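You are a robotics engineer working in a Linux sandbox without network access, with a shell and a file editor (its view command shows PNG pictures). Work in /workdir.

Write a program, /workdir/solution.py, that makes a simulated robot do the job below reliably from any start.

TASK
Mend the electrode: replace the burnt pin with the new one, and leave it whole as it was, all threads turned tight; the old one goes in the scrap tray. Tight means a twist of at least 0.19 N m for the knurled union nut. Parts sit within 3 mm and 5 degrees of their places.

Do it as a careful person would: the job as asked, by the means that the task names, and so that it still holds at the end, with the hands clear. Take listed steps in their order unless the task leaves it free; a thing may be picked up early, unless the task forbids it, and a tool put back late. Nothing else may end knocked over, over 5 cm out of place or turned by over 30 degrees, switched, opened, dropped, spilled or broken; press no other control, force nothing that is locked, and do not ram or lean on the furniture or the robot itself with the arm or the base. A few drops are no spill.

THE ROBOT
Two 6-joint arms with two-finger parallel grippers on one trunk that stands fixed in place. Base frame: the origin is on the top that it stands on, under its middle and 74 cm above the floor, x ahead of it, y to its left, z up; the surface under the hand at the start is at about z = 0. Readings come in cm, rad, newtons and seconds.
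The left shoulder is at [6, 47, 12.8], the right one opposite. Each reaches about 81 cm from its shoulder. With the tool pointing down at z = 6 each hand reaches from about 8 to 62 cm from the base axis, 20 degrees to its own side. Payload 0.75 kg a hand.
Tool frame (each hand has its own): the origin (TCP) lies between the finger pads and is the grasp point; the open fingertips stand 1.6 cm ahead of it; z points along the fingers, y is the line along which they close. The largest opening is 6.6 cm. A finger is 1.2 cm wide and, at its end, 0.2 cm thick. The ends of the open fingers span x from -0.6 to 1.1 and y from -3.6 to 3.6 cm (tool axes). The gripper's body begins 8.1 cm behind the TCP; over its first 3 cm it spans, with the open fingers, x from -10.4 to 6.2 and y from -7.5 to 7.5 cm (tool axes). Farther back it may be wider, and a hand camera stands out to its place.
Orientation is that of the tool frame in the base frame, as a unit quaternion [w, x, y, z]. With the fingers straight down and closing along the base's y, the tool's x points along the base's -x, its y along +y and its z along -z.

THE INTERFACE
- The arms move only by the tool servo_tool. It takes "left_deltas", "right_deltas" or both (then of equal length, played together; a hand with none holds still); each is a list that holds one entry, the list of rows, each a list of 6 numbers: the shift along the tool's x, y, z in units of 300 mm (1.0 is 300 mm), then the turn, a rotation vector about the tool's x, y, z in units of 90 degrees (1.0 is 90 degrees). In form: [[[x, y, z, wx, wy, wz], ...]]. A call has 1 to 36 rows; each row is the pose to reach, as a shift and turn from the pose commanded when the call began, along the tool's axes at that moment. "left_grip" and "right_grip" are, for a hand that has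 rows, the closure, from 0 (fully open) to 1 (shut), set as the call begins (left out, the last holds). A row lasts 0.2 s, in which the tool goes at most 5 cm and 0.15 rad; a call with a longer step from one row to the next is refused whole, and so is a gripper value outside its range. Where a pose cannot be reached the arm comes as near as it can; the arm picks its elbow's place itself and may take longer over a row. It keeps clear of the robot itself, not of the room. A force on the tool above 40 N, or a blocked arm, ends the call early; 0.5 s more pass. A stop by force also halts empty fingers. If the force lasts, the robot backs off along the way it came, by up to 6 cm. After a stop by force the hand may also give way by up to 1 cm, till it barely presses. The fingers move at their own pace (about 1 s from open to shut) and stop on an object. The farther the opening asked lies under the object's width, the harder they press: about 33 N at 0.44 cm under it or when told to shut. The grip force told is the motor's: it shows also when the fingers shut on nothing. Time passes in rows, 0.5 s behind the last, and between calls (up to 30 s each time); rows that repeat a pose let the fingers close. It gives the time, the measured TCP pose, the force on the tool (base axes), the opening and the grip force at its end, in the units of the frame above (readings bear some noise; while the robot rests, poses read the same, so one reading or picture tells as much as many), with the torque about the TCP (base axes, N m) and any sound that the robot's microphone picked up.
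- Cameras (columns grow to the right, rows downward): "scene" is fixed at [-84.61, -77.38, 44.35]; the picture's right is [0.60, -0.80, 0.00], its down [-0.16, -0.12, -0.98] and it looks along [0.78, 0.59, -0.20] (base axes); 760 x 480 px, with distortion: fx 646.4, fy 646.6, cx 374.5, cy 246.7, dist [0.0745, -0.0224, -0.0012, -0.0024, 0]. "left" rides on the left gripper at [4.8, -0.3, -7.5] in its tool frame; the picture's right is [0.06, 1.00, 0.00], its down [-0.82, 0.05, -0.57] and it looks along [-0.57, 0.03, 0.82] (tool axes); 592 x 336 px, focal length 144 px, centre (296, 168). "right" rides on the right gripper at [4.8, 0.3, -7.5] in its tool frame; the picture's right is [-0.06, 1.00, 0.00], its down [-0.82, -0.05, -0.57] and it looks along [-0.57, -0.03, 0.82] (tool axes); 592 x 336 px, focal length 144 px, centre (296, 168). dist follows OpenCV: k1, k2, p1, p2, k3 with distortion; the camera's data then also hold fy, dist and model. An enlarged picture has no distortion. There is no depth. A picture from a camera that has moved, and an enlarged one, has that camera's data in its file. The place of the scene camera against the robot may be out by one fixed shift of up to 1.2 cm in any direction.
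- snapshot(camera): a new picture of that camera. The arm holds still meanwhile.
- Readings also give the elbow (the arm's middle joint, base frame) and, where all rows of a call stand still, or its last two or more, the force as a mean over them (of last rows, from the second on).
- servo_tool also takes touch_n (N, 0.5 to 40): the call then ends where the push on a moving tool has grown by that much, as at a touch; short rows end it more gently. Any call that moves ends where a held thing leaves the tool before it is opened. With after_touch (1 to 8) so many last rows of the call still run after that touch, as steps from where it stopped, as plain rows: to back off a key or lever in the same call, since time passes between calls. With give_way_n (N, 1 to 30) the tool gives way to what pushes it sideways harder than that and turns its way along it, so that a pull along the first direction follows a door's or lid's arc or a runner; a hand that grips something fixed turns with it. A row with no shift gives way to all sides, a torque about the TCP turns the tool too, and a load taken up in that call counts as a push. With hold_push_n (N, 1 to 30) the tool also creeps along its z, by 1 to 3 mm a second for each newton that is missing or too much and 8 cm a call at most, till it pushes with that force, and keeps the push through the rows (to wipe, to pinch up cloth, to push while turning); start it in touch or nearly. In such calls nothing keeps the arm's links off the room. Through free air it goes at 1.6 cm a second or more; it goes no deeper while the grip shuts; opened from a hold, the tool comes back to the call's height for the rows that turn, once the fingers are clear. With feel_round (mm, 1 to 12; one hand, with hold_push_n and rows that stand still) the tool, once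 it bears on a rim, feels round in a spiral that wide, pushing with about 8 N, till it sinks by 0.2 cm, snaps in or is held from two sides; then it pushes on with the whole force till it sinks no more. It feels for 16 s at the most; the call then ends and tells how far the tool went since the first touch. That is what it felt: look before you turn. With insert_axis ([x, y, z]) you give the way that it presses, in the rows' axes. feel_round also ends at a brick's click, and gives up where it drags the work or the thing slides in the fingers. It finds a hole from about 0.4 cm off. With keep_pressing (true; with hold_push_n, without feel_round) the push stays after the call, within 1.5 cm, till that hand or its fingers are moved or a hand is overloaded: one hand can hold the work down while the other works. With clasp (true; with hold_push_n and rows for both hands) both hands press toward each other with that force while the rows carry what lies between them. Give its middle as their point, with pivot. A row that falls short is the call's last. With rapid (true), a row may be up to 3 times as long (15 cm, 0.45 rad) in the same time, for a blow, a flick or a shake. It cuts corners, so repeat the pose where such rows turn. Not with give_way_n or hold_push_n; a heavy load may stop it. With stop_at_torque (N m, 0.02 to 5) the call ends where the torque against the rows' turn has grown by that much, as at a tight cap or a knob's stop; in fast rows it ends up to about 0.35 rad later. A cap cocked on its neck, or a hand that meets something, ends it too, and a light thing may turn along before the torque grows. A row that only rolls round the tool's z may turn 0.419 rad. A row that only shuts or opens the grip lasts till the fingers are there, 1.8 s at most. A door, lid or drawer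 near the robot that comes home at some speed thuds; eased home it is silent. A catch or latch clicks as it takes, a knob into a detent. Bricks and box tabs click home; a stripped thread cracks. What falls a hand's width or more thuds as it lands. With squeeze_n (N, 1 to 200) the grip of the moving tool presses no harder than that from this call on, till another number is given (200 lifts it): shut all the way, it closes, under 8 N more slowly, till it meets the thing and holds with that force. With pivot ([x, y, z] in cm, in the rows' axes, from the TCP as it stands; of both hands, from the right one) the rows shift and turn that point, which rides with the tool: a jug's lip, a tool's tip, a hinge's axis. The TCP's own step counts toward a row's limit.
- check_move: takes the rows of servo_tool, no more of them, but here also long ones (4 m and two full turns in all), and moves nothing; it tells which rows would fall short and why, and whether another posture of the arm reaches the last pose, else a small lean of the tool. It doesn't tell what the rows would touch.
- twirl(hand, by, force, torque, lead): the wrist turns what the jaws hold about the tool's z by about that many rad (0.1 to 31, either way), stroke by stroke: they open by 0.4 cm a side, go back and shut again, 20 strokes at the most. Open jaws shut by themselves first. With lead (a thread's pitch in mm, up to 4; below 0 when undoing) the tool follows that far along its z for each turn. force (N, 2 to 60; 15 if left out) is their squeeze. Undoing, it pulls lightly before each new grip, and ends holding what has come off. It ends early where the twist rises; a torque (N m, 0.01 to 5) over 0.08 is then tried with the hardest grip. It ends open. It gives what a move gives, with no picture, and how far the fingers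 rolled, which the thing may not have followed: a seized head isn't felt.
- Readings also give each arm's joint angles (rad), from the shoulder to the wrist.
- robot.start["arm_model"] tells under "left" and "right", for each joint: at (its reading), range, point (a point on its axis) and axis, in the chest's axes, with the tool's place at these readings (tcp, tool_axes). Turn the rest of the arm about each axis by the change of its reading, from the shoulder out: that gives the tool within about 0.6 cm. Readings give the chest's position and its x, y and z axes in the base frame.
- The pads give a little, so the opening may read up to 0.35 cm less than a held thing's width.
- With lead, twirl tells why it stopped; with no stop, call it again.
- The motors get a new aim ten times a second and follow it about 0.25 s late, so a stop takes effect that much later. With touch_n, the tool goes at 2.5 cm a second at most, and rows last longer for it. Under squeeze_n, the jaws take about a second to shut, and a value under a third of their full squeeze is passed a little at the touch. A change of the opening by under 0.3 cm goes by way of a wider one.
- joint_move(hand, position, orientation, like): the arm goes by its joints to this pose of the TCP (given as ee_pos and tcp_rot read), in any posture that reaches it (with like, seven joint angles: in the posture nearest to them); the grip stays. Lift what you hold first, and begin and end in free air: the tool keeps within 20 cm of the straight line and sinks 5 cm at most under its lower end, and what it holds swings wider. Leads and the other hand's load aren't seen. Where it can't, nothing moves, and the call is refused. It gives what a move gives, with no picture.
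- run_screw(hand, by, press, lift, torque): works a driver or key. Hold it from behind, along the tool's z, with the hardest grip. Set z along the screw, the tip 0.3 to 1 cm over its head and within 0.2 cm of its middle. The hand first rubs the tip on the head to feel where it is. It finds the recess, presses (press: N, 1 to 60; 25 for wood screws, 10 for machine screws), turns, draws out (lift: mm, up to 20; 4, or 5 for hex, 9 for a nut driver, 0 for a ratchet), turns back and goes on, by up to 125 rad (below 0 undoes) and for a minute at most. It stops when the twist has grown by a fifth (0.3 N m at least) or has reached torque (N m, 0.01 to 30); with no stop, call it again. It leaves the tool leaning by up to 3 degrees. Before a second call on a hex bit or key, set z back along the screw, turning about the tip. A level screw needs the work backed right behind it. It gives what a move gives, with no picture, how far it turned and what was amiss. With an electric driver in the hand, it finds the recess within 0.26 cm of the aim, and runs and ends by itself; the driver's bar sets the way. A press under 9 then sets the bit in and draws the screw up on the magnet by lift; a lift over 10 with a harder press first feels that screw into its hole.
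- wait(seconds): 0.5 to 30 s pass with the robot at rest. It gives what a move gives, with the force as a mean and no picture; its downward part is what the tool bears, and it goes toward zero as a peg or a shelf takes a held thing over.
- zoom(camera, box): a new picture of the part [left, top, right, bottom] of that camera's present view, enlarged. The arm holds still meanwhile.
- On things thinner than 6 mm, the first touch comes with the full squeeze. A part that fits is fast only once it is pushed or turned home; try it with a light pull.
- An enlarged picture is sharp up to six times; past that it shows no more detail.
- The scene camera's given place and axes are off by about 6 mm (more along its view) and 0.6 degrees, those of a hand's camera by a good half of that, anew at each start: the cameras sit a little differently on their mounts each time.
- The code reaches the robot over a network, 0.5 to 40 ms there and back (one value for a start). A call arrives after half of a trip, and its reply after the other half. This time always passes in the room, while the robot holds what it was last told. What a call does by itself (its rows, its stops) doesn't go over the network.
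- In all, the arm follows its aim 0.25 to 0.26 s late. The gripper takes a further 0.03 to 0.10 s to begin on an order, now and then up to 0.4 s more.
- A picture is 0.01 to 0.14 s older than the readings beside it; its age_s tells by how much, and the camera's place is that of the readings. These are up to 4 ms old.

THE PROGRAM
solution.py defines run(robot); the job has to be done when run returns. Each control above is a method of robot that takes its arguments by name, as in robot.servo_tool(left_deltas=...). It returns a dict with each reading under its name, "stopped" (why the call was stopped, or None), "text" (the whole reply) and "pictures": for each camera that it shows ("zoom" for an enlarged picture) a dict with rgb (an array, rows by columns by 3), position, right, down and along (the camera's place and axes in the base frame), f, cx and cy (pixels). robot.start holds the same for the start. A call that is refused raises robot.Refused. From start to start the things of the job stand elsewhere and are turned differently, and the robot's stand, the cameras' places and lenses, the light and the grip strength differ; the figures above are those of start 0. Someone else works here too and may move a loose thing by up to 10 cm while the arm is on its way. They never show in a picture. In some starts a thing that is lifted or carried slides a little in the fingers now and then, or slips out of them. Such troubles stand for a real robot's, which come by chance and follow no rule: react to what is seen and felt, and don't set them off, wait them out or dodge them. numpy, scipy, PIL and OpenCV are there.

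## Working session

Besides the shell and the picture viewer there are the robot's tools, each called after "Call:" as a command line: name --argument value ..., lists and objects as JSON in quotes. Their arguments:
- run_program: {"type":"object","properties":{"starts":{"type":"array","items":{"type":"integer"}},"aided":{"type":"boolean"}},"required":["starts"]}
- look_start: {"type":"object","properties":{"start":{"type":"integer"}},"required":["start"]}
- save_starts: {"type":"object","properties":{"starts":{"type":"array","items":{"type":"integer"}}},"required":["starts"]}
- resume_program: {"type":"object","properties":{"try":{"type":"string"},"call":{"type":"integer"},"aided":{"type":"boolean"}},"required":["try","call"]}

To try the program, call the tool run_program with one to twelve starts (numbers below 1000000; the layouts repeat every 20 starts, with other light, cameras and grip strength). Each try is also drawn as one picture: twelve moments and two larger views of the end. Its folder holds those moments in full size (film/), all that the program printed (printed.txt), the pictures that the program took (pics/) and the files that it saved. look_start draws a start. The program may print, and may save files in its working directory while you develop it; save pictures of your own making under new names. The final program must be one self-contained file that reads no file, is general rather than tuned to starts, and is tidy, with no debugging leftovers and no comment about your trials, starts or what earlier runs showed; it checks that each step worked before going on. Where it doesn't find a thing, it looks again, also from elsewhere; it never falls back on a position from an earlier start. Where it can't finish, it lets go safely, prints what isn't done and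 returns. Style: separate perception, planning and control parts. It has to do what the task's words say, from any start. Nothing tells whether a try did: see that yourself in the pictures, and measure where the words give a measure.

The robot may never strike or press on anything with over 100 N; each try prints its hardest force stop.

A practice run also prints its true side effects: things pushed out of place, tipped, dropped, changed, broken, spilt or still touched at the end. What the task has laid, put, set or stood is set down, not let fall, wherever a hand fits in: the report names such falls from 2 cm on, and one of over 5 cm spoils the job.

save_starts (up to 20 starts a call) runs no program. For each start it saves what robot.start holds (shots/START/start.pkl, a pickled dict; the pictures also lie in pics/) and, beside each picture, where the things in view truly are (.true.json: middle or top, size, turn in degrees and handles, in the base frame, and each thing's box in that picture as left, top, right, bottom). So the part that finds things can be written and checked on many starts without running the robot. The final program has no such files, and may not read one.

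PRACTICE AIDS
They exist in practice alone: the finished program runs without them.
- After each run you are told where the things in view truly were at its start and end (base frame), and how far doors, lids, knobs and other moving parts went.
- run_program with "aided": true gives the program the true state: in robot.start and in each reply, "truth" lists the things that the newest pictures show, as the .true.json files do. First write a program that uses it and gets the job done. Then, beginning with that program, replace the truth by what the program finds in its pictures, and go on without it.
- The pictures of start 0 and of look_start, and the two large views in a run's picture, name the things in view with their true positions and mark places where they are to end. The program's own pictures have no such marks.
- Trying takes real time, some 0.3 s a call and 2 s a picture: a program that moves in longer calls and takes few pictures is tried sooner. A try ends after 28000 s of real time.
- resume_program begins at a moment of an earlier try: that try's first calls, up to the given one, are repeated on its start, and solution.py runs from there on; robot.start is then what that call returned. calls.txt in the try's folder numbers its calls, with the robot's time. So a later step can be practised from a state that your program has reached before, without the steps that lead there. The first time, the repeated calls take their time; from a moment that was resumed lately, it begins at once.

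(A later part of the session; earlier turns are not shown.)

Call:
run_program --starts '[350,351,352,353,354,355,356,357,358,359,360,361]' --aided true

```text
start 350: the program crashed; ended at 11 s after 3 calls; force stops 0; side effects: none; picture: runs/062_start350/film.png
truly, at the start (base frame, cm): new pin middle [24.4, -2.4, 2.9], turned -67.0 degrees; electrode head middle [18.0, -10.0, 8.4], turned -90.0 degrees; knurled union nut middle [18.0, -10.0, 7.7], turned -90.0 degrees; burnt pin middle [18.0, -10.0, 8.4], turned -90.0 degrees; scrap tray top [18.5, 12.5, 0.4], turned -87.0 degrees; leaflet middle [44.2, -3.2, 13.3], turned -105.0 degrees; scrap tray middle [18.5, 12.5, 1.5], turned -87.0 degrees; pin stand middle [17.5, -26.5, 1.0], turned -90.0 degrees
truly, at the end (base frame, cm): new pin middle [24.4, -2.4, 2.9], turned -67.0 degrees; electrode head middle [18.0, -10.0, 8.4], turned -90.0 degrees; knurled union nut middle [18.0, -10.0, 7.7], turned -90.0 degrees; burnt pin middle [18.0, -10.0, 8.4], turned -90.0 degrees; scrap tray top [18.5, 12.5, 0.4], turned -87.0 degrees; pin stand middle [17.5, -26.5, 1.0], turned -90.0 degrees; leaflet middle [44.2, -3.2, 13.3], turned -105.0 degrees; scrap tray middle [18.5, 12.5, 1.5], turned -87.0 degrees
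Traceback (most recent call last):
  File "solution.py", line 2049, in run
    for s in (job.park_idle_arm, job.find_welder, job.calibrate): job.attempt(s)
                                                                  ~~~~~~~~~~~^^^
  File "solution.py", line 1945, in attempt
    step(*arguments)
    ~~~~^^^^^^^^^^^^
  File "solution.py", line 1543, in find_welder
    self.eye.sight_fingers()
    ~~~~~~~~~~~~~~~~~~~~~~^^
  File "solution.py", line 1426, in sight_fingers
    picture = self.picture(apply(self.arm.pose(), (0, 0, 1.2)), 6.4)
  File "solution.py", line 1411, in picture
    keep(arm, data, picture)
    ~~~~^^^^^^^^^^^^^^^^^^^^
  File "solution.py", line 1996, in keep
    debug('  pic', len(_pics) - 1, 'call', _n[0])
    ~~~~~^^^^^^^^^^^^^^^^^^^^^^^^^^^^^^^^^^^^^^^^
  File "solution.py", line 1992, in debug
    print(*[round(float(x), 3) if isinstance(x, (float, np.floating)) else x for x in a], file=_out, flush=True)
    ~~~~~^^^^^^^^^^^^^^^^^^^^^^^^^^^^^^^^^^^^^^^^^^^^^^^^^^^^^^^^^^^^^^^^^^^^^^^^^^^^^^^^^^^^^^^^^^^^^^^^^^^^^^^
TypeError: print() got an unexpected keyword argument 'file'

start 351: the program crashed; ended at 8 s after 3 calls; force stops 0; side effects: none; picture: runs/062_start351/film.png
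truly, at the start (base frame, cm): new pin middle [17.2, -23.5, 2.9], turned -100.0 degrees; electrode head middle [13.0, 0.0, 8.4], turned -90.0 degrees; knurled union nut middle [13.0, 0.0, 7.7], turned -90.0 degrees; burnt pin middle [13.0, 0.0, 8.4], turned -90.0 degrees; leaflet middle [38.1, 12.8, 13.3], turned -95.0 degrees; scrap tray middle [13.5, 22.5, 1.5], turned -87.0 degrees; pin stand middle [12.5, -16.5, 1.0], turned -90.0 degrees
truly, at the end (base frame, cm): new pin middle [17.2, -23.5, 2.9], turned -100.0 degrees; electrode head middle [13.0, 0.0, 8.4], turned -90.0 degrees; knurled union nut middle [13.0, 0.0, 7.7], turned -90.0 degrees; burnt pin middle [13.0, 0.0, 8.4], turned -90.0 degrees; scrap tray top [13.5, 22.5, 0.4], turned -87.0 degrees; pin stand middle [12.5, -16.5, 1.0], turned -90.0 degrees; leaflet middle [38.1, 12.8, 13.3], turned -95.0 degrees; scrap tray middle [13.5, 22.5, 1.5], turned -87.0 degrees
Traceback (most recent call last):
  File "solution.py", line 2049, in run
    for s in (job.park_idle_arm, job.find_welder, job.calibrate): job.attempt(s)
                                                                  ~~~~~~~~~~~^^^
  File "solution.py", line 1945, in attempt
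    step(*arguments)
    ~~~~^^^^^^^^^^^^
  File "solution.py", line 1543, in find_welder
    self.eye.sight_fingers()
    ~~~~~~~~~~~~~~~~~~~~~~^^
  File "solution.py", line 1426, in sight_fingers
    picture = self.picture(apply(self.arm.pose(), (0, 0, 1.2)), 6.4)
  File "solution.py", line 1411, in picture
    keep(arm, data, picture)
    ~~~~^^^^^^^^^^^^^^^^^^^^
  File "solution.py", line 1996, in keep
    debug('  pic', len(_pics) - 1, 'call', _n[0])
    ~~~~~^^^^^^^^^^^^^^^^^^^^^^^^^^^^^^^^^^^^^^^^
  File "solution.py", line 1992, in debug
    print(*[round(float(x), 3) if isinstance(x, (float, np.floating)) else x for x in a], file=_out, flush=True)
    ~~~~~^^^^^^^^^^^^^^^^^^^^^^^^^^^^^^^^^^^^^^^^^^^^^^^^^^^^^^^^^^^^^^^^^^^^^^^^^^^^^^^^^^^^^^^^^^^^^^^^^^^^^^^
TypeError: print() got an unexpected keyword argument 'file'

start 352: the program crashed; ended at 8 s after 3 calls; force stops 0; side effects: none; picture: runs/062_start352/film.png
truly, at the start (base frame, cm): new pin middle [8.0, -26.1, 2.9], turned 164.0 degrees; electrode head middle [23.0, 0.0, 8.4], turned -90.0 degrees; knurled union nut middle [23.0, 0.0, 7.7], turned -90.0 degrees; burnt pin middle [23.0, 0.0, 8.4], turned -90.0 degrees; scrap tray top [23.5, 22.5, 0.4], turned -87.0 degrees; leaflet middle [47.7, -12.4, 13.3], turned -82.0 degrees; pin stand middle [22.5, -16.5, 1.0], turned -90.0 degrees; scrap tray middle [23.5, 22.5, 1.5], turned -87.0 degrees
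truly, at the end (base frame, cm): new pin middle [8.0, -26.1, 2.9], turned 164.0 degrees; electrode head middle [23.0, 0.0, 8.4], turned -90.0 degrees; knurled union nut middle [23.0, 0.0, 7.7], turned -90.0 degrees; burnt pin middle [23.0, 0.0, 8.4], turned -90.0 degrees; scrap tray top [23.5, 22.5, 0.4], turned -87.0 degrees; pin stand middle [22.5, -16.5, 1.0], turned -90.0 degrees; scrap tray middle [23.5, 22.5, 1.5], turned -87.0 degrees; leaflet middle [47.7, -12.4, 13.3], turned -82.0 degrees
Traceback (most recent call last):
  File "solution.py", line 2049, in run
    for s in (job.park_idle_arm, job.find_welder, job.calibrate): job.attempt(s)
                                                                  ~~~~~~~~~~~^^^
  File "solution.py", line 1945, in attempt
    step(*arguments)
    ~~~~^^^^^^^^^^^^
  File "solution.py", line 1543, in find_welder
    self.eye.sight_fingers()
    ~~~~~~~~~~~~~~~~~~~~~~^^
  File "solution.py", line 1426, in sight_fingers
    picture = self.picture(apply(self.arm.pose(), (0, 0, 1.2)), 6.4)
  File "solution.py", line 1411, in picture
    keep(arm, data, picture)
    ~~~~^^^^^^^^^^^^^^^^^^^^
  File "solution.py", line 1996, in keep
    debug('  pic', len(_pics) - 1, 'call', _n[0])
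    ~~~~~^^^^^^^^^^^^^^^^^^^^^^^^^^^^^^^^^^^^^^^^
  File "solution.py", line 1992, in debug
    print(*[round(float(x), 3) if isinstance(x, (float, np.floating)) else x for x in a], file=_out, flush=True)
    ~~~~~^^^^^^^^^^^^^^^^^^^^^^^^^^^^^^^^^^^^^^^^^^^^^^^^^^^^^^^^^^^^^^^^^^^^^^^^^^^^^^^^^^^^^^^^^^^^^^^^^^^^^^^
TypeError: print() got an unexpected keyword argument 'file'

start 353: the program crashed; ended at 8 s after 3 calls; force stops 0; side effects: none; picture: runs/062_start353/film.png
truly, at the start (base frame, cm): new pin middle [0.5, -21.2, 2.9], turned 60.0 degrees; electrode head middle [13.0, -10.0, 8.4], turned -90.0 degrees; knurled union nut middle [13.0, -10.0, 7.7], turned -90.0 degrees; burnt pin middle [13.0, -10.0, 8.4], turned -90.0 degrees; scrap tray top [13.5, 12.5, 0.4], turned -87.0 degrees; leaflet middle [44.1, -16.2, 13.3], turned -80.0 degrees
truly, at the end (base frame, cm): new pin middle [0.5, -21.2, 2.9], turned 60.0 degrees; electrode head middle [13.0, -10.0, 8.4], turned -90.0 degrees; knurled union nut middle [13.0, -10.0, 7.7], turned -90.0 degrees; burnt pin middle [13.0, -10.0, 8.4], turned -90.0 degrees; scrap tray top [13.5, 12.5, 0.4], turned -87.0 degrees; leaflet middle [44.1, -16.2, 13.3], turned -80.0 degrees; pin stand middle [12.5, -26.5, 1.0], turned -90.0 degrees; scrap tray middle [13.5, 12.5, 1.5], turned -87.0 degrees
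Traceback (most recent call last):
  File "solution.py", line 2049, in run
    for s in (job.park_idle_arm, job.find_welder, job.calibrate): job.attempt(s)
                                                                  ~~~~~~~~~~~^^^
  File "solution.py", line 1945, in attempt
    step(*arguments)
    ~~~~^^^^^^^^^^^^
  File "solution.py", line 1543, in find_welder
    self.eye.sight_fingers()
    ~~~~~~~~~~~~~~~~~~~~~~^^
  File "solution.py", line 1426, in sight_fingers
    picture = self.picture(apply(self.arm.pose(), (0, 0, 1.2)), 6.4)
  File "solution.py", line 1411, in picture
    keep(arm, data, picture)
    ~~~~^^^^^^^^^^^^^^^^^^^^
  File "solution.py", line 1996, in keep
    debug('  pic', len(_pics) - 1, 'call', _n[0])
    ~~~~~^^^^^^^^^^^^^^^^^^^^^^^^^^^^^^^^^^^^^^^^
  File "solution.py", line 1992, in debug
    print(*[round(float(x), 3) if isinstance(x, (float, np.floating)) else x for x in a], file=_out, flush=True)
    ~~~~~^^^^^^^^^^^^^^^^^^^^^^^^^^^^^^^^^^^^^^^^^^^^^^^^^^^^^^^^^^^^^^^^^^^^^^^^^^^^^^^^^^^^^^^^^^^^^^^^^^^^^^^
TypeError: print() got an unexpected keyword argument 'file'

start 354: the program crashed; ended at 10 s after 3 calls; force stops 0; side effects: none; picture: runs/062_start354/film.png
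truly, at the start (base frame, cm): new pin middle [6.1, 8.6, 2.9], turned 3.0 degrees; electrode head middle [13.0, 0.0, 8.4], turned -90.0 degrees; knurled union nut middle [13.0, 0.0, 7.7], turned -90.0 degrees; burnt pin middle [13.0, 0.0, 8.4], turned -90.0 degrees; scrap tray top [13.5, 22.5, 0.4], turned -87.0 degrees; scrap tray middle [13.5, 22.5, 1.5], turned -87.0 degrees
truly, at the end (base frame, cm): new pin middle [6.1, 8.6, 2.9], turned 3.0 degrees; electrode head middle [13.0, 0.0, 8.4], turned -90.0 degrees; knurled union nut middle [13.0, 0.0, 7.7], turned -90.0 degrees; burnt pin middle [13.0, 0.0, 8.4], turned -90.0 degrees; scrap tray top [13.5, 22.5, 0.4], turned -87.0 degrees; pin stand middle [12.5, -16.5, 1.0], turned -90.0 degrees; leaflet middle [47.1, -10.6, 13.3], turned -79.0 degrees; scrap tray middle [13.5, 22.5, 1.5], turned -87.0 degrees
Traceback (most recent call last):
  File "solution.py", line 2049, in run
    for s in (job.park_idle_arm, job.find_welder, job.calibrate): job.attempt(s)
                                                                  ~~~~~~~~~~~^^^
  File "solution.py", line 1945, in attempt
    step(*arguments)
    ~~~~^^^^^^^^^^^^
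  File "solution.py", line 1543, in find_welder
    self.eye.sight_fingers()
    ~~~~~~~~~~~~~~~~~~~~~~^^
  File "solution.py", line 1426, in sight_fingers
    picture = self.picture(apply(self.arm.pose(), (0, 0, 1.2)), 6.4)
  File "solution.py", line 1411, in picture
    keep(arm, data, picture)
    ~~~~^^^^^^^^^^^^^^^^^^^^
  File "solution.py", line 1996, in keep
    debug('  pic', len(_pics) - 1, 'call', _n[0])
    ~~~~~^^^^^^^^^^^^^^^^^^^^^^^^^^^^^^^^^^^^^^^^
  File "solution.py", line 1992, in debug
    print(*[round(float(x), 3) if isinstance(x, (float, np.floating)) else x for x in a], file=_out, flush=True)
    ~~~~~^^^^^^^^^^^^^^^^^^^^^^^^^^^^^^^^^^^^^^^^^^^^^^^^^^^^^^^^^^^^^^^^^^^^^^^^^^^^^^^^^^^^^^^^^^^^^^^^^^^^^^^
TypeError: print() got an unexpected keyword argument 'file'

start 355: the program crashed; ended at 7 s after 3 calls; force stops 0; side effects: none; picture: runs/062_start355/film.png
truly, at the start (base frame, cm): new pin middle [22.8, -15.7, 2.9], turned -69.0 degrees; electrode head middle [13.0, -10.0, 8.4], turned -90.0 degrees; knurled union nut middle [13.0, -10.0, 7.7], turned -90.0 degrees; burnt pin middle [13.0, -10.0, 8.4], turned -90.0 degrees; pin stand middle [12.5, -26.5, 1.0], turned -90.0 degrees; leaflet middle [45.8, -6.7, 13.3], turned -100.0 degrees
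truly, at the end (base frame, cm): new pin middle [22.8, -15.7, 2.9], turned -69.0 degrees; electrode head middle [13.0, -10.0, 8.4], turned -90.0 degrees; knurled union nut middle [13.0, -10.0, 7.7], turned -90.0 degrees; burnt pin middle [13.0, -10.0, 8.4], turned -90.0 degrees; scrap tray top [13.5, 12.5, 0.4], turned -87.0 degrees; pin stand middle [12.5, -26.5, 1.0], turned -90.0 degrees; leaflet middle [45.8, -6.7, 13.3], turned -100.0 degrees; scrap tray middle [13.5, 12.5, 1.5], turned -87.0 degrees
Traceback (most recent call last):
  File "solution.py", line 2049, in run
    for s in (job.park_idle_arm, job.find_welder, job.calibrate): job.attempt(s)
                                                                  ~~~~~~~~~~~^^^
  File "solution.py", line 1945, in attempt
    step(*arguments)
    ~~~~^^^^^^^^^^^^
  File "solution.py", line 1543, in find_welder
    self.eye.sight_fingers()
    ~~~~~~~~~~~~~~~~~~~~~~^^
  File "solution.py", line 1426, in sight_fingers
    picture = self.picture(apply(self.arm.pose(), (0, 0, 1.2)), 6.4)
  File "solution.py", line 1411, in picture
    keep(arm, data, picture)
    ~~~~^^^^^^^^^^^^^^^^^^^^
  File "solution.py", line 1996, in keep
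    debug('  pic', len(_pics) - 1, 'call', _n[0])
    ~~~~~^^^^^^^^^^^^^^^^^^^^^^^^^^^^^^^^^^^^^^^^
  File "solution.py", line 1992, in debug
    print(*[round(float(x), 3) if isinstance(x, (float, np.floating)) else x for x in a], file=_out, flush=True)
    ~~~~~^^^^^^^^^^^^^^^^^^^^^^^^^^^^^^^^^^^^^^^^^^^^^^^^^^^^^^^^^^^^^^^^^^^^^^^^^^^^^^^^^^^^^^^^^^^^^^^^^^^^^^^
TypeError: print() got an unexpected keyword argument 'file'

start 356: the program crashed; ended at 8 s after 3 calls; force stops 0; side effects: none; picture: runs/062_start356/film.png
truly, at the start (base frame, cm): new pin middle [16.7, -21.4, 2.9], turned -110.0 degrees; electrode head middle [23.0, 0.0, 8.4], turned -90.0 degrees; knurled union nut middle [23.0, 0.0, 7.7], turned -90.0 degrees; burnt pin middle [23.0, 0.0, 8.4], turned -90.0 degrees; scrap tray top [23.5, 22.5, 0.4], turned -87.0 degrees; leaflet middle [46.8, 1.9, 13.3], turned -98.0 degrees; pin stand middle [22.5, -16.5, 1.0], turned -90.0 degrees; scrap tray middle [23.5, 22.5, 1.5], turned -87.0 degrees
truly, at the end (base frame, cm): new pin middle [16.7, -21.4, 2.9], turned -110.0 degrees; electrode head middle [23.0, 0.0, 8.4], turned -90.0 degrees; knurled union nut middle [23.0, 0.0, 7.7], turned -90.0 degrees; burnt pin middle [23.0, 0.0, 8.4], turned -90.0 degrees; scrap tray top [23.5, 22.5, 0.4], turned -87.0 degrees; pin stand middle [22.5, -16.5, 1.0], turned -90.0 degrees; scrap tray middle [23.5, 22.5, 1.5], turned -87.0 degrees; leaflet middle [46.8, 1.9, 13.3], turned -98.0 degrees
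Traceback (most recent call last):
  File "solution.py", line 2049, in run
    for s in (job.park_idle_arm, job.find_welder, job.calibrate): job.attempt(s)
                                                                  ~~~~~~~~~~~^^^
  File "solution.py", line 1945, in attempt
    step(*arguments)
    ~~~~^^^^^^^^^^^^
  File "solution.py", line 1543, in find_welder
    self.eye.sight_fingers()
    ~~~~~~~~~~~~~~~~~~~~~~^^
  File "solution.py", line 1426, in sight_fingers
    picture = self.picture(apply(self.arm.pose(), (0, 0, 1.2)), 6.4)
  File "solution.py", line 1411, in picture
    keep(arm, data, picture)
    ~~~~^^^^^^^^^^^^^^^^^^^^
  File "solution.py", line 1996, in keep
    debug('  pic', len(_pics) - 1, 'call', _n[0])
    ~~~~~^^^^^^^^^^^^^^^^^^^^^^^^^^^^^^^^^^^^^^^^
  File "solution.py", line 1992, in debug
    print(*[round(float(x), 3) if isinstance(x, (float, np.floating)) else x for x in a], file=_out, flush=True)
    ~~~~~^^^^^^^^^^^^^^^^^^^^^^^^^^^^^^^^^^^^^^^^^^^^^^^^^^^^^^^^^^^^^^^^^^^^^^^^^^^^^^^^^^^^^^^^^^^^^^^^^^^^^^^
TypeError: print() got an unexpected keyword argument 'file'

start 357: the program crashed; ended at 5 s after 3 calls; force stops 0; side effects: none; picture: runs/062_start357/film.png
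truly, at the start (base frame, cm): new pin middle [21.6, -35.2, 2.9], turned -66.0 degrees; electrode head middle [23.0, -10.0, 8.4], turned -90.0 degrees; knurled union nut middle [23.0, -10.0, 7.7], turned -90.0 degrees; burnt pin middle [23.0, -10.0, 8.4], turned -90.0 degrees; scrap tray top [23.5, 12.5, 0.4], turned -87.0 degrees; pin stand middle [22.5, -26.5, 1.0], turned -90.0 degrees; leaflet middle [48.4, -11.4, 13.3], turned -69.0 degrees
truly, at the end (base frame, cm): new pin middle [21.6, -35.2, 2.9], turned -66.0 degrees; electrode head middle [23.0, -10.0, 8.4], turned -90.0 degrees; knurled union nut middle [23.0, -10.0, 7.7], turned -90.0 degrees; burnt pin middle [23.0, -10.0, 8.4], turned -90.0 degrees; scrap tray top [23.5, 12.5, 0.4], turned -87.0 degrees; pin stand middle [22.5, -26.5, 1.0], turned -90.0 degrees; leaflet middle [48.4, -11.4, 13.3], turned -69.0 degrees; scrap tray middle [23.5, 12.5, 1.5], turned -87.0 degrees
Traceback (most recent call last):
  File "solution.py", line 2049, in run
    for s in (job.park_idle_arm, job.find_welder, job.calibrate): job.attempt(s)
                                                                  ~~~~~~~~~~~^^^
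  File "solution.py", line 1945, in attempt
    step(*arguments)
    ~~~~^^^^^^^^^^^^
  File "solution.py", line 1543, in find_welder
    self.eye.sight_fingers()
    ~~~~~~~~~~~~~~~~~~~~~~^^
  File "solution.py", line 1426, in sight_fingers
    picture = self.picture(apply(self.arm.pose(), (0, 0, 1.2)), 6.4)
  File "solution.py", line 1411, in picture
    keep(arm, data, picture)
    ~~~~^^^^^^^^^^^^^^^^^^^^
  File "solution.py", line 1996, in keep
    debug('  pic', len(_pics) - 1, 'call', _n[0])
    ~~~~~^^^^^^^^^^^^^^^^^^^^^^^^^^^^^^^^^^^^^^^^
  File "solution.py", line 1992, in debug
    print(*[round(float(x), 3) if isinstance(x, (float, np.floating)) else x for x in a], file=_out, flush=True)
    ~~~~~^^^^^^^^^^^^^^^^^^^^^^^^^^^^^^^^^^^^^^^^^^^^^^^^^^^^^^^^^^^^^^^^^^^^^^^^^^^^^^^^^^^^^^^^^^^^^^^^^^^^^^^
TypeError: print() got an unexpected keyword argument 'file'

start 358: the program crashed; ended at 6 s after 3 calls; force stops 0; side effects: none; picture: runs/062_start358/film.png
truly, at the start (base frame, cm): new pin middle [19.6, -0.1, 2.9], turned -140.0 degrees; electrode head middle [13.0, -10.0, 8.4], turned -90.0 degrees; knurled union nut middle [13.0, -10.0, 7.7], turned -90.0 degrees; burnt pin middle [13.0, -10.0, 8.4], turned -90.0 degrees; scrap tray top [13.5, 12.5, 0.4], turned -87.0 degrees; leaflet middle [44.3, -14.1, 13.3], turned -92.0 degrees; pin stand middle [12.5, -26.5, 1.0], turned -90.0 degrees
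truly, at the end (base frame, cm): new pin middle [19.6, -0.1, 2.9], turned -140.0 degrees; electrode head middle [13.0, -10.0, 8.4], turned -90.0 degrees; knurled union nut middle [13.0, -10.0, 7.7], turned -90.0 degrees; burnt pin middle [13.0, -10.0, 8.4], turned -90.0 degrees; scrap tray top [13.5, 12.5, 0.4], turned -87.0 degrees; pin stand middle [12.5, -26.5, 1.0], turned -90.0 degrees; leaflet middle [44.3, -14.1, 13.3], turned -92.0 degrees; scrap tray middle [13.5, 12.5, 1.5], turned -87.0 degrees
Traceback (most recent call last):
  File "solution.py", line 2049, in run
    for s in (job.park_idle_arm, job.find_welder, job.calibrate): job.attempt(s)
                                                                  ~~~~~~~~~~~^^^
  File "solution.py", line 1945, in attempt
    step(*arguments)
    ~~~~^^^^^^^^^^^^
  File "solution.py", line 1543, in find_welder
    self.eye.sight_fingers()
    ~~~~~~~~~~~~~~~~~~~~~~^^
  File "solution.py", line 1426, in sight_fingers
    picture = self.picture(apply(self.arm.pose(), (0, 0, 1.2)), 6.4)
  File "solution.py", line 1411, in picture
    keep(arm, data, picture)
    ~~~~^^^^^^^^^^^^^^^^^^^^
  File "solution.py", line 1996, in keep
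    debug('  pic', len(_pics) - 1, 'call', _n[0])
    ~~~~~^^^^^^^^^^^^^^^^^^^^^^^^^^^^^^^^^^^^^^^^
  File "solution.py", line 1992, in debug
    print(*[round(float(x), 3) if isinstance(x, (float, np.floating)) else x for x in a], file=_out, flush=True)
    ~~~~~^^^^^^^^^^^^^^^^^^^^^^^^^^^^^^^^^^^^^^^^^^^^^^^^^^^^^^^^^^^^^^^^^^^^^^^^^^^^^^^^^^^^^^^^^^^^^^^^^^^^^^^
TypeError: print() got an unexpected keyword argument 'file'

start 359: the program crashed; ended at 9 s after 3 calls; force stops 0; side effects: none; picture: runs/062_start359/film.png
truly, at the start (base frame, cm): new pin middle [12.6, -20.3, 2.9], turned -71.0 degrees; electrode head middle [28.0, -5.0, 8.4], turned -90.0 degrees; knurled union nut middle [28.0, -5.0, 7.7], turned -90.0 degrees; burnt pin middle [28.0, -5.0, 8.4], turned -90.0 degrees; scrap tray top [28.5, 17.5, 0.4], turned -87.0 degrees; pin stand middle [27.5, -21.5, 1.0], turned -90.0 degrees; scrap tray middle [28.5, 17.5, 1.5], turned -87.0 degrees; leaflet middle [52.3, -14.3, 13.3], turned -85.0 degrees
truly, at the end (base frame, cm): new pin middle [12.6, -20.3, 2.9], turned -71.0 degrees; electrode head middle [28.0, -5.0, 8.4], turned -90.0 degrees; knurled union nut middle [28.0, -5.0, 7.7], turned -90.0 degrees; burnt pin middle [28.0, -5.0, 8.4], turned -90.0 degrees; scrap tray top [28.5, 17.5, 0.4], turned -87.0 degrees; pin stand middle [27.5, -21.5, 1.0], turned -90.0 degrees; scrap tray middle [28.5, 17.5, 1.5], turned -87.0 degrees; leaflet middle [52.3, -14.3, 13.3], turned -85.0 degrees
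Traceback (most recent call last):
  File "solution.py", line 2049, in run
    for s in (job.park_idle_arm, job.find_welder, job.calibrate): job.attempt(s)
                                                                  ~~~~~~~~~~~^^^
  File "solution.py", line 1945, in attempt
    step(*arguments)
    ~~~~^^^^^^^^^^^^
  File "solution.py", line 1543, in find_welder
    self.eye.sight_fingers()
    ~~~~~~~~~~~~~~~~~~~~~~^^
  File "solution.py", line 1426, in sight_fingers
    picture = self.picture(apply(self.arm.pose(), (0, 0, 1.2)), 6.4)
  File "solution.py", line 1411, in picture
    keep(arm, data, picture)
    ~~~~^^^^^^^^^^^^^^^^^^^^
  File "solution.py", line 1996, in keep
    debug('  pic', len(_pics) - 1, 'call', _n[0])
    ~~~~~^^^^^^^^^^^^^^^^^^^^^^^^^^^^^^^^^^^^^^^^
  File "solution.py", line 1992, in debug
    print(*[round(float(x), 3) if isinstance(x, (float, np.floating)) else x for x in a], file=_out, flush=True)
    ~~~~~^^^^^^^^^^^^^^^^^^^^^^^^^^^^^^^^^^^^^^^^^^^^^^^^^^^^^^^^^^^^^^^^^^^^^^^^^^^^^^^^^^^^^^^^^^^^^^^^^^^^^^^
TypeError: print() got an unexpected keyword argument 'file'

start 360: the program crashed; ended at 6 s after 3 calls; force stops 0; side effects: none; picture: runs/062_start360/film.png
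truly, at the start (base frame, cm): new pin middle [18.1, -18.8, 2.9], turned -79.0 degrees; electrode head middle [8.0, -10.0, 8.4], turned -90.0 degrees; knurled union nut middle [8.0, -10.0, 7.7], turned -90.0 degrees; burnt pin middle [8.0, -10.0, 8.4], turned -90.0 degrees; pin stand middle [7.5, -26.5, 1.0], turned -90.0 degrees; leaflet middle [33.1, -1.5, 13.3], turned -91.0 degrees
truly, at the end (base frame, cm): new pin middle [18.1, -18.8, 2.9], turned -79.0 degrees; electrode head middle [8.0, -10.0, 8.4], turned -90.0 degrees; knurled union nut middle [8.0, -10.0, 7.7], turned -90.0 degrees; burnt pin middle [8.0, -10.0, 8.4], turned -90.0 degrees; scrap tray top [8.5, 12.5, 0.4], turned -87.0 degrees; leaflet middle [33.1, -1.5, 13.3], turned -91.0 degrees; pin stand middle [7.5, -26.5, 1.0], turned -90.0 degrees; scrap tray middle [8.5, 12.5, 1.5], turned -87.0 degrees
Traceback (most recent call last):
  File "solution.py", line 2049, in run
    for s in (job.park_idle_arm, job.find_welder, job.calibrate): job.attempt(s)
                                                                  ~~~~~~~~~~~^^^
  File "solution.py", line 1945, in attempt
    step(*arguments)
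    ~~~~^^^^^^^^^^^^
  File "solution.py", line 1543, in find_welder
    self.eye.sight_fingers()
    ~~~~~~~~~~~~~~~~~~~~~~^^
  File "solution.py", line 1426, in sight_fingers
    picture = self.picture(apply(self.arm.pose(), (0, 0, 1.2)), 6.4)
  File "solution.py", line 1411, in picture
    keep(arm, data, picture)
    ~~~~^^^^^^^^^^^^^^^^^^^^
  File "solution.py", line 1996, in keep
    debug('  pic', len(_pics) - 1, 'call', _n[0])
    ~~~~~^^^^^^^^^^^^^^^^^^^^^^^^^^^^^^^^^^^^^^^^
  File "solution.py", line 1992, in debug
    print(*[round(float(x), 3) if isinstance(x, (float, np.floating)) else x for x in a], file=_out, flush=True)
    ~~~~~^^^^^^^^^^^^^^^^^^^^^^^^^^^^^^^^^^^^^^^^^^^^^^^^^^^^^^^^^^^^^^^^^^^^^^^^^^^^^^^^^^^^^^^^^^^^^^^^^^^^^^^
TypeError: print() got an unexpected keyword argument 'file'

start 361: the program crashed; ended at 11 s after 3 calls; force stops 0; side effects: none; picture: runs/062_start361/film.png
truly, at the start (base frame, cm): new pin middle [22.1, -18.8, 2.9], turned 74.0 degrees; electrode head middle [13.0, -5.0, 8.4], turned -90.0 degrees; knurled union nut middle [13.0, -5.0, 7.7], turned -90.0 degrees; burnt pin middle [13.0, -5.0, 8.4], turned -90.0 degrees; leaflet middle [45.1, 1.0, 13.3], turned -92.0 degrees; scrap tray middle [13.5, 17.5, 1.5], turned -87.0 degrees; pin stand middle [12.5, -21.5, 1.0], turned -90.0 degrees
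truly, at the end (base frame, cm): new pin middle [22.1, -18.8, 2.9], turned 74.0 degrees; electrode head middle [13.0, -5.0, 8.4], turned -90.0 degrees; knurled union nut middle [13.0, -5.0, 7.7], turned -90.0 degrees; burnt pin middle [13.0, -5.0, 8.4], turned -90.0 degrees; scrap tray top [13.5, 17.5, 0.4], turned -87.0 degrees; pin stand middle [12.5, -21.5, 1.0], turned -90.0 degrees; leaflet middle [45.1, 1.0, 13.3], turned -92.0 degrees; scrap tray middle [13.5, 17.5, 1.5], turned -87.0 degrees
Traceback (most recent call last):
  File "solution.py", line 2049, in run
    for s in (job.park_idle_arm, job.find_welder, job.calibrate): job.attempt(s)
                                                                  ~~~~~~~~~~~^^^
  File "solution.py", line 1945, in attempt
    step(*arguments)
    ~~~~^^^^^^^^^^^^
  File "solution.py", line 1543, in find_welder
    self.eye.sight_fingers()
    ~~~~~~~~~~~~~~~~~~~~~~^^
  File "solution.py", line 1426, in sight_fingers
    picture = self.picture(apply(self.arm.pose(), (0, 0, 1.2)), 6.4)
  File "solution.py", line 1411, in picture
    keep(arm, data, picture)
    ~~~~^^^^^^^^^^^^^^^^^^^^
  File "solution.py", line 1996, in keep
    debug('  pic', len(_pics) - 1, 'call', _n[0])
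    ~~~~~^^^^^^^^^^^^^^^^^^^^^^^^^^^^^^^^^^^^^^^^
  File "solution.py", line 1992, in debug
    print(*[round(float(x), 3) if isinstance(x, (float, np.floating)) else x for x in a], file=_out, flush=True)
    ~~~~~^^^^^^^^^^^^^^^^^^^^^^^^^^^^^^^^^^^^^^^^^^^^^^^^^^^^^^^^^^^^^^^^^^^^^^^^^^^^^^^^^^^^^^^^^^^^^^^^^^^^^^^
TypeError: print() got an unexpected keyword argument 'file'
```

```bash
cd /workdir && ls dev src && wc -l src/* && cat dev/z6.py && cat dev/build.sh
```

```text
dev:
ba.pkl
build.sh
dbg.py
e1.py
e2.py
e3.py
explib.py
kin.py
lib.py
log.sh
mk.sh
mont.py
pick.py
release.py
release_v2.py
res.py
sheet.py
sol_019.py
src_v2
sub.py
t1.py
t10.py
t11.py
t12.py
t13.py
t2.py
t3.py
t4.py
t5.py
t6.py
t7.py
t8.py
t9.py
u1.py
u2.py
u3.py
u4.py
u5.py
v1.py
v10.py
v11.py
v12.py
v13.py
v2.py
v3.py
v4.py
v5.py
v6.py
v7.py
v8.py
v9.py
vis0.py
x0.py
x1.py
x2.py
x3.py
x4.py
x5.py
x6.py
x7.py
x8.py
x9.py
y1.py
y2.py
y3.py
y4.py
y5.py
z1.py
z2.py
z3.py
z5.py
z6.py

src:
00_head.py
10_geometry.py
20_edges.py
30_models.py
32_parts.py
35_finding.py
40_calibration.py
50_planning.py
60_arm.py
70_eye.py
80_job.py
90_run.py
    8 src/00_head.py
  154 src/10_geometry.py
  182 src/20_edges.py
   56 src/30_models.py
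  100 src/32_parts.py
  279 src/35_finding.py
   86 src/40_calibration.py
  313 src/50_planning.py
  195 src/60_arm.py
   97 src/70_eye.py
  498 src/80_job.py
   17 src/90_run.py
 1985 total
def run(robot):
    job = Job(robot); arm, eye, plan = job.arm, job.eye, job.plan
    rng = np.random.default_rng(int(robot.start['pictures']['scene']['rgb'].sum()))
    for s in (job.park_idle_arm, job.find_welder, job.calibrate): job.attempt(s)
    names = {NUT: 'knurled union nut', HEAD: 'electrode head'}
    results = []
    def get(part):
        job.clear_electrode_of(part)
        if arm.part and part in getattr(job, 'bad', ()): job.empty_hand()
        if not arm.part: job.fetch(part)
    for part, count in ((NUT, 4), (HEAD, 3)):
        if not job.attempt(get, part): results.append('setup-failed'); continue
        for k in range(count):
            try:
                placing = job.find_room(part, arm.held)
                share = rng.uniform(0.15, 1.5)
                place = placing.place * min(share, 1); z = 16.5 if share < 1 else 16.5 - (share - 1) * 20
                job.go(plan.within_reach(tool_over(place + z * UP, plan.azimuth(place))))
                onward = plan.within_reach(shifted(arm.pose(), unit(placing.place) * rng.choice([-3, 3]) * (share < 1)))
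                arm.part = None
                arm.play((arm.line(arm.aim, arm.aim_for(onward), 2.0) + [arm.aim_for(onward)] * 4), right_grip=0.0)
                drop = Lost("let go", part, place + z * UP)
            except Lost as t: drop = t
            except Trouble as t: results.append('setup:' + str(t)); break
            job.link.call('wait', seconds=1.5)
            job.drop = (part, drop.place)
            checkpoint(job.link, job, 'dropped ' + part.name)
            pending = [drop]; t0 = job.link.readings['time']; n0 = _n[0]
            def recover(part):
                if pending: raise pending.pop()
                job.clear_electrode_of(part); job.empty_hand(); job.fetch(part)
            ok = job.attempt(recover, part)
            debug('RESULT', part.name, ok, 'from', drop.place, 'call', n0, 'took', round(job.link.readings['time'] - t0))
            results.append('%s%s' % (part.name.split()[1][0], '%d' % (job.link.readings['time'] - t0) if ok else '-FAIL@%d' % n0))
            if not ok: break
        job.attempt(job.empty_hand)
    job.attempt(job.withdraw)
    _print('RESULTS', *results)
_print = print
def print(*a): pass
#!/bin/bash
cd /workdir; cat src/*.py dev/dbg.py "$@" > solution.py; python3 -m py_compile solution.py
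```

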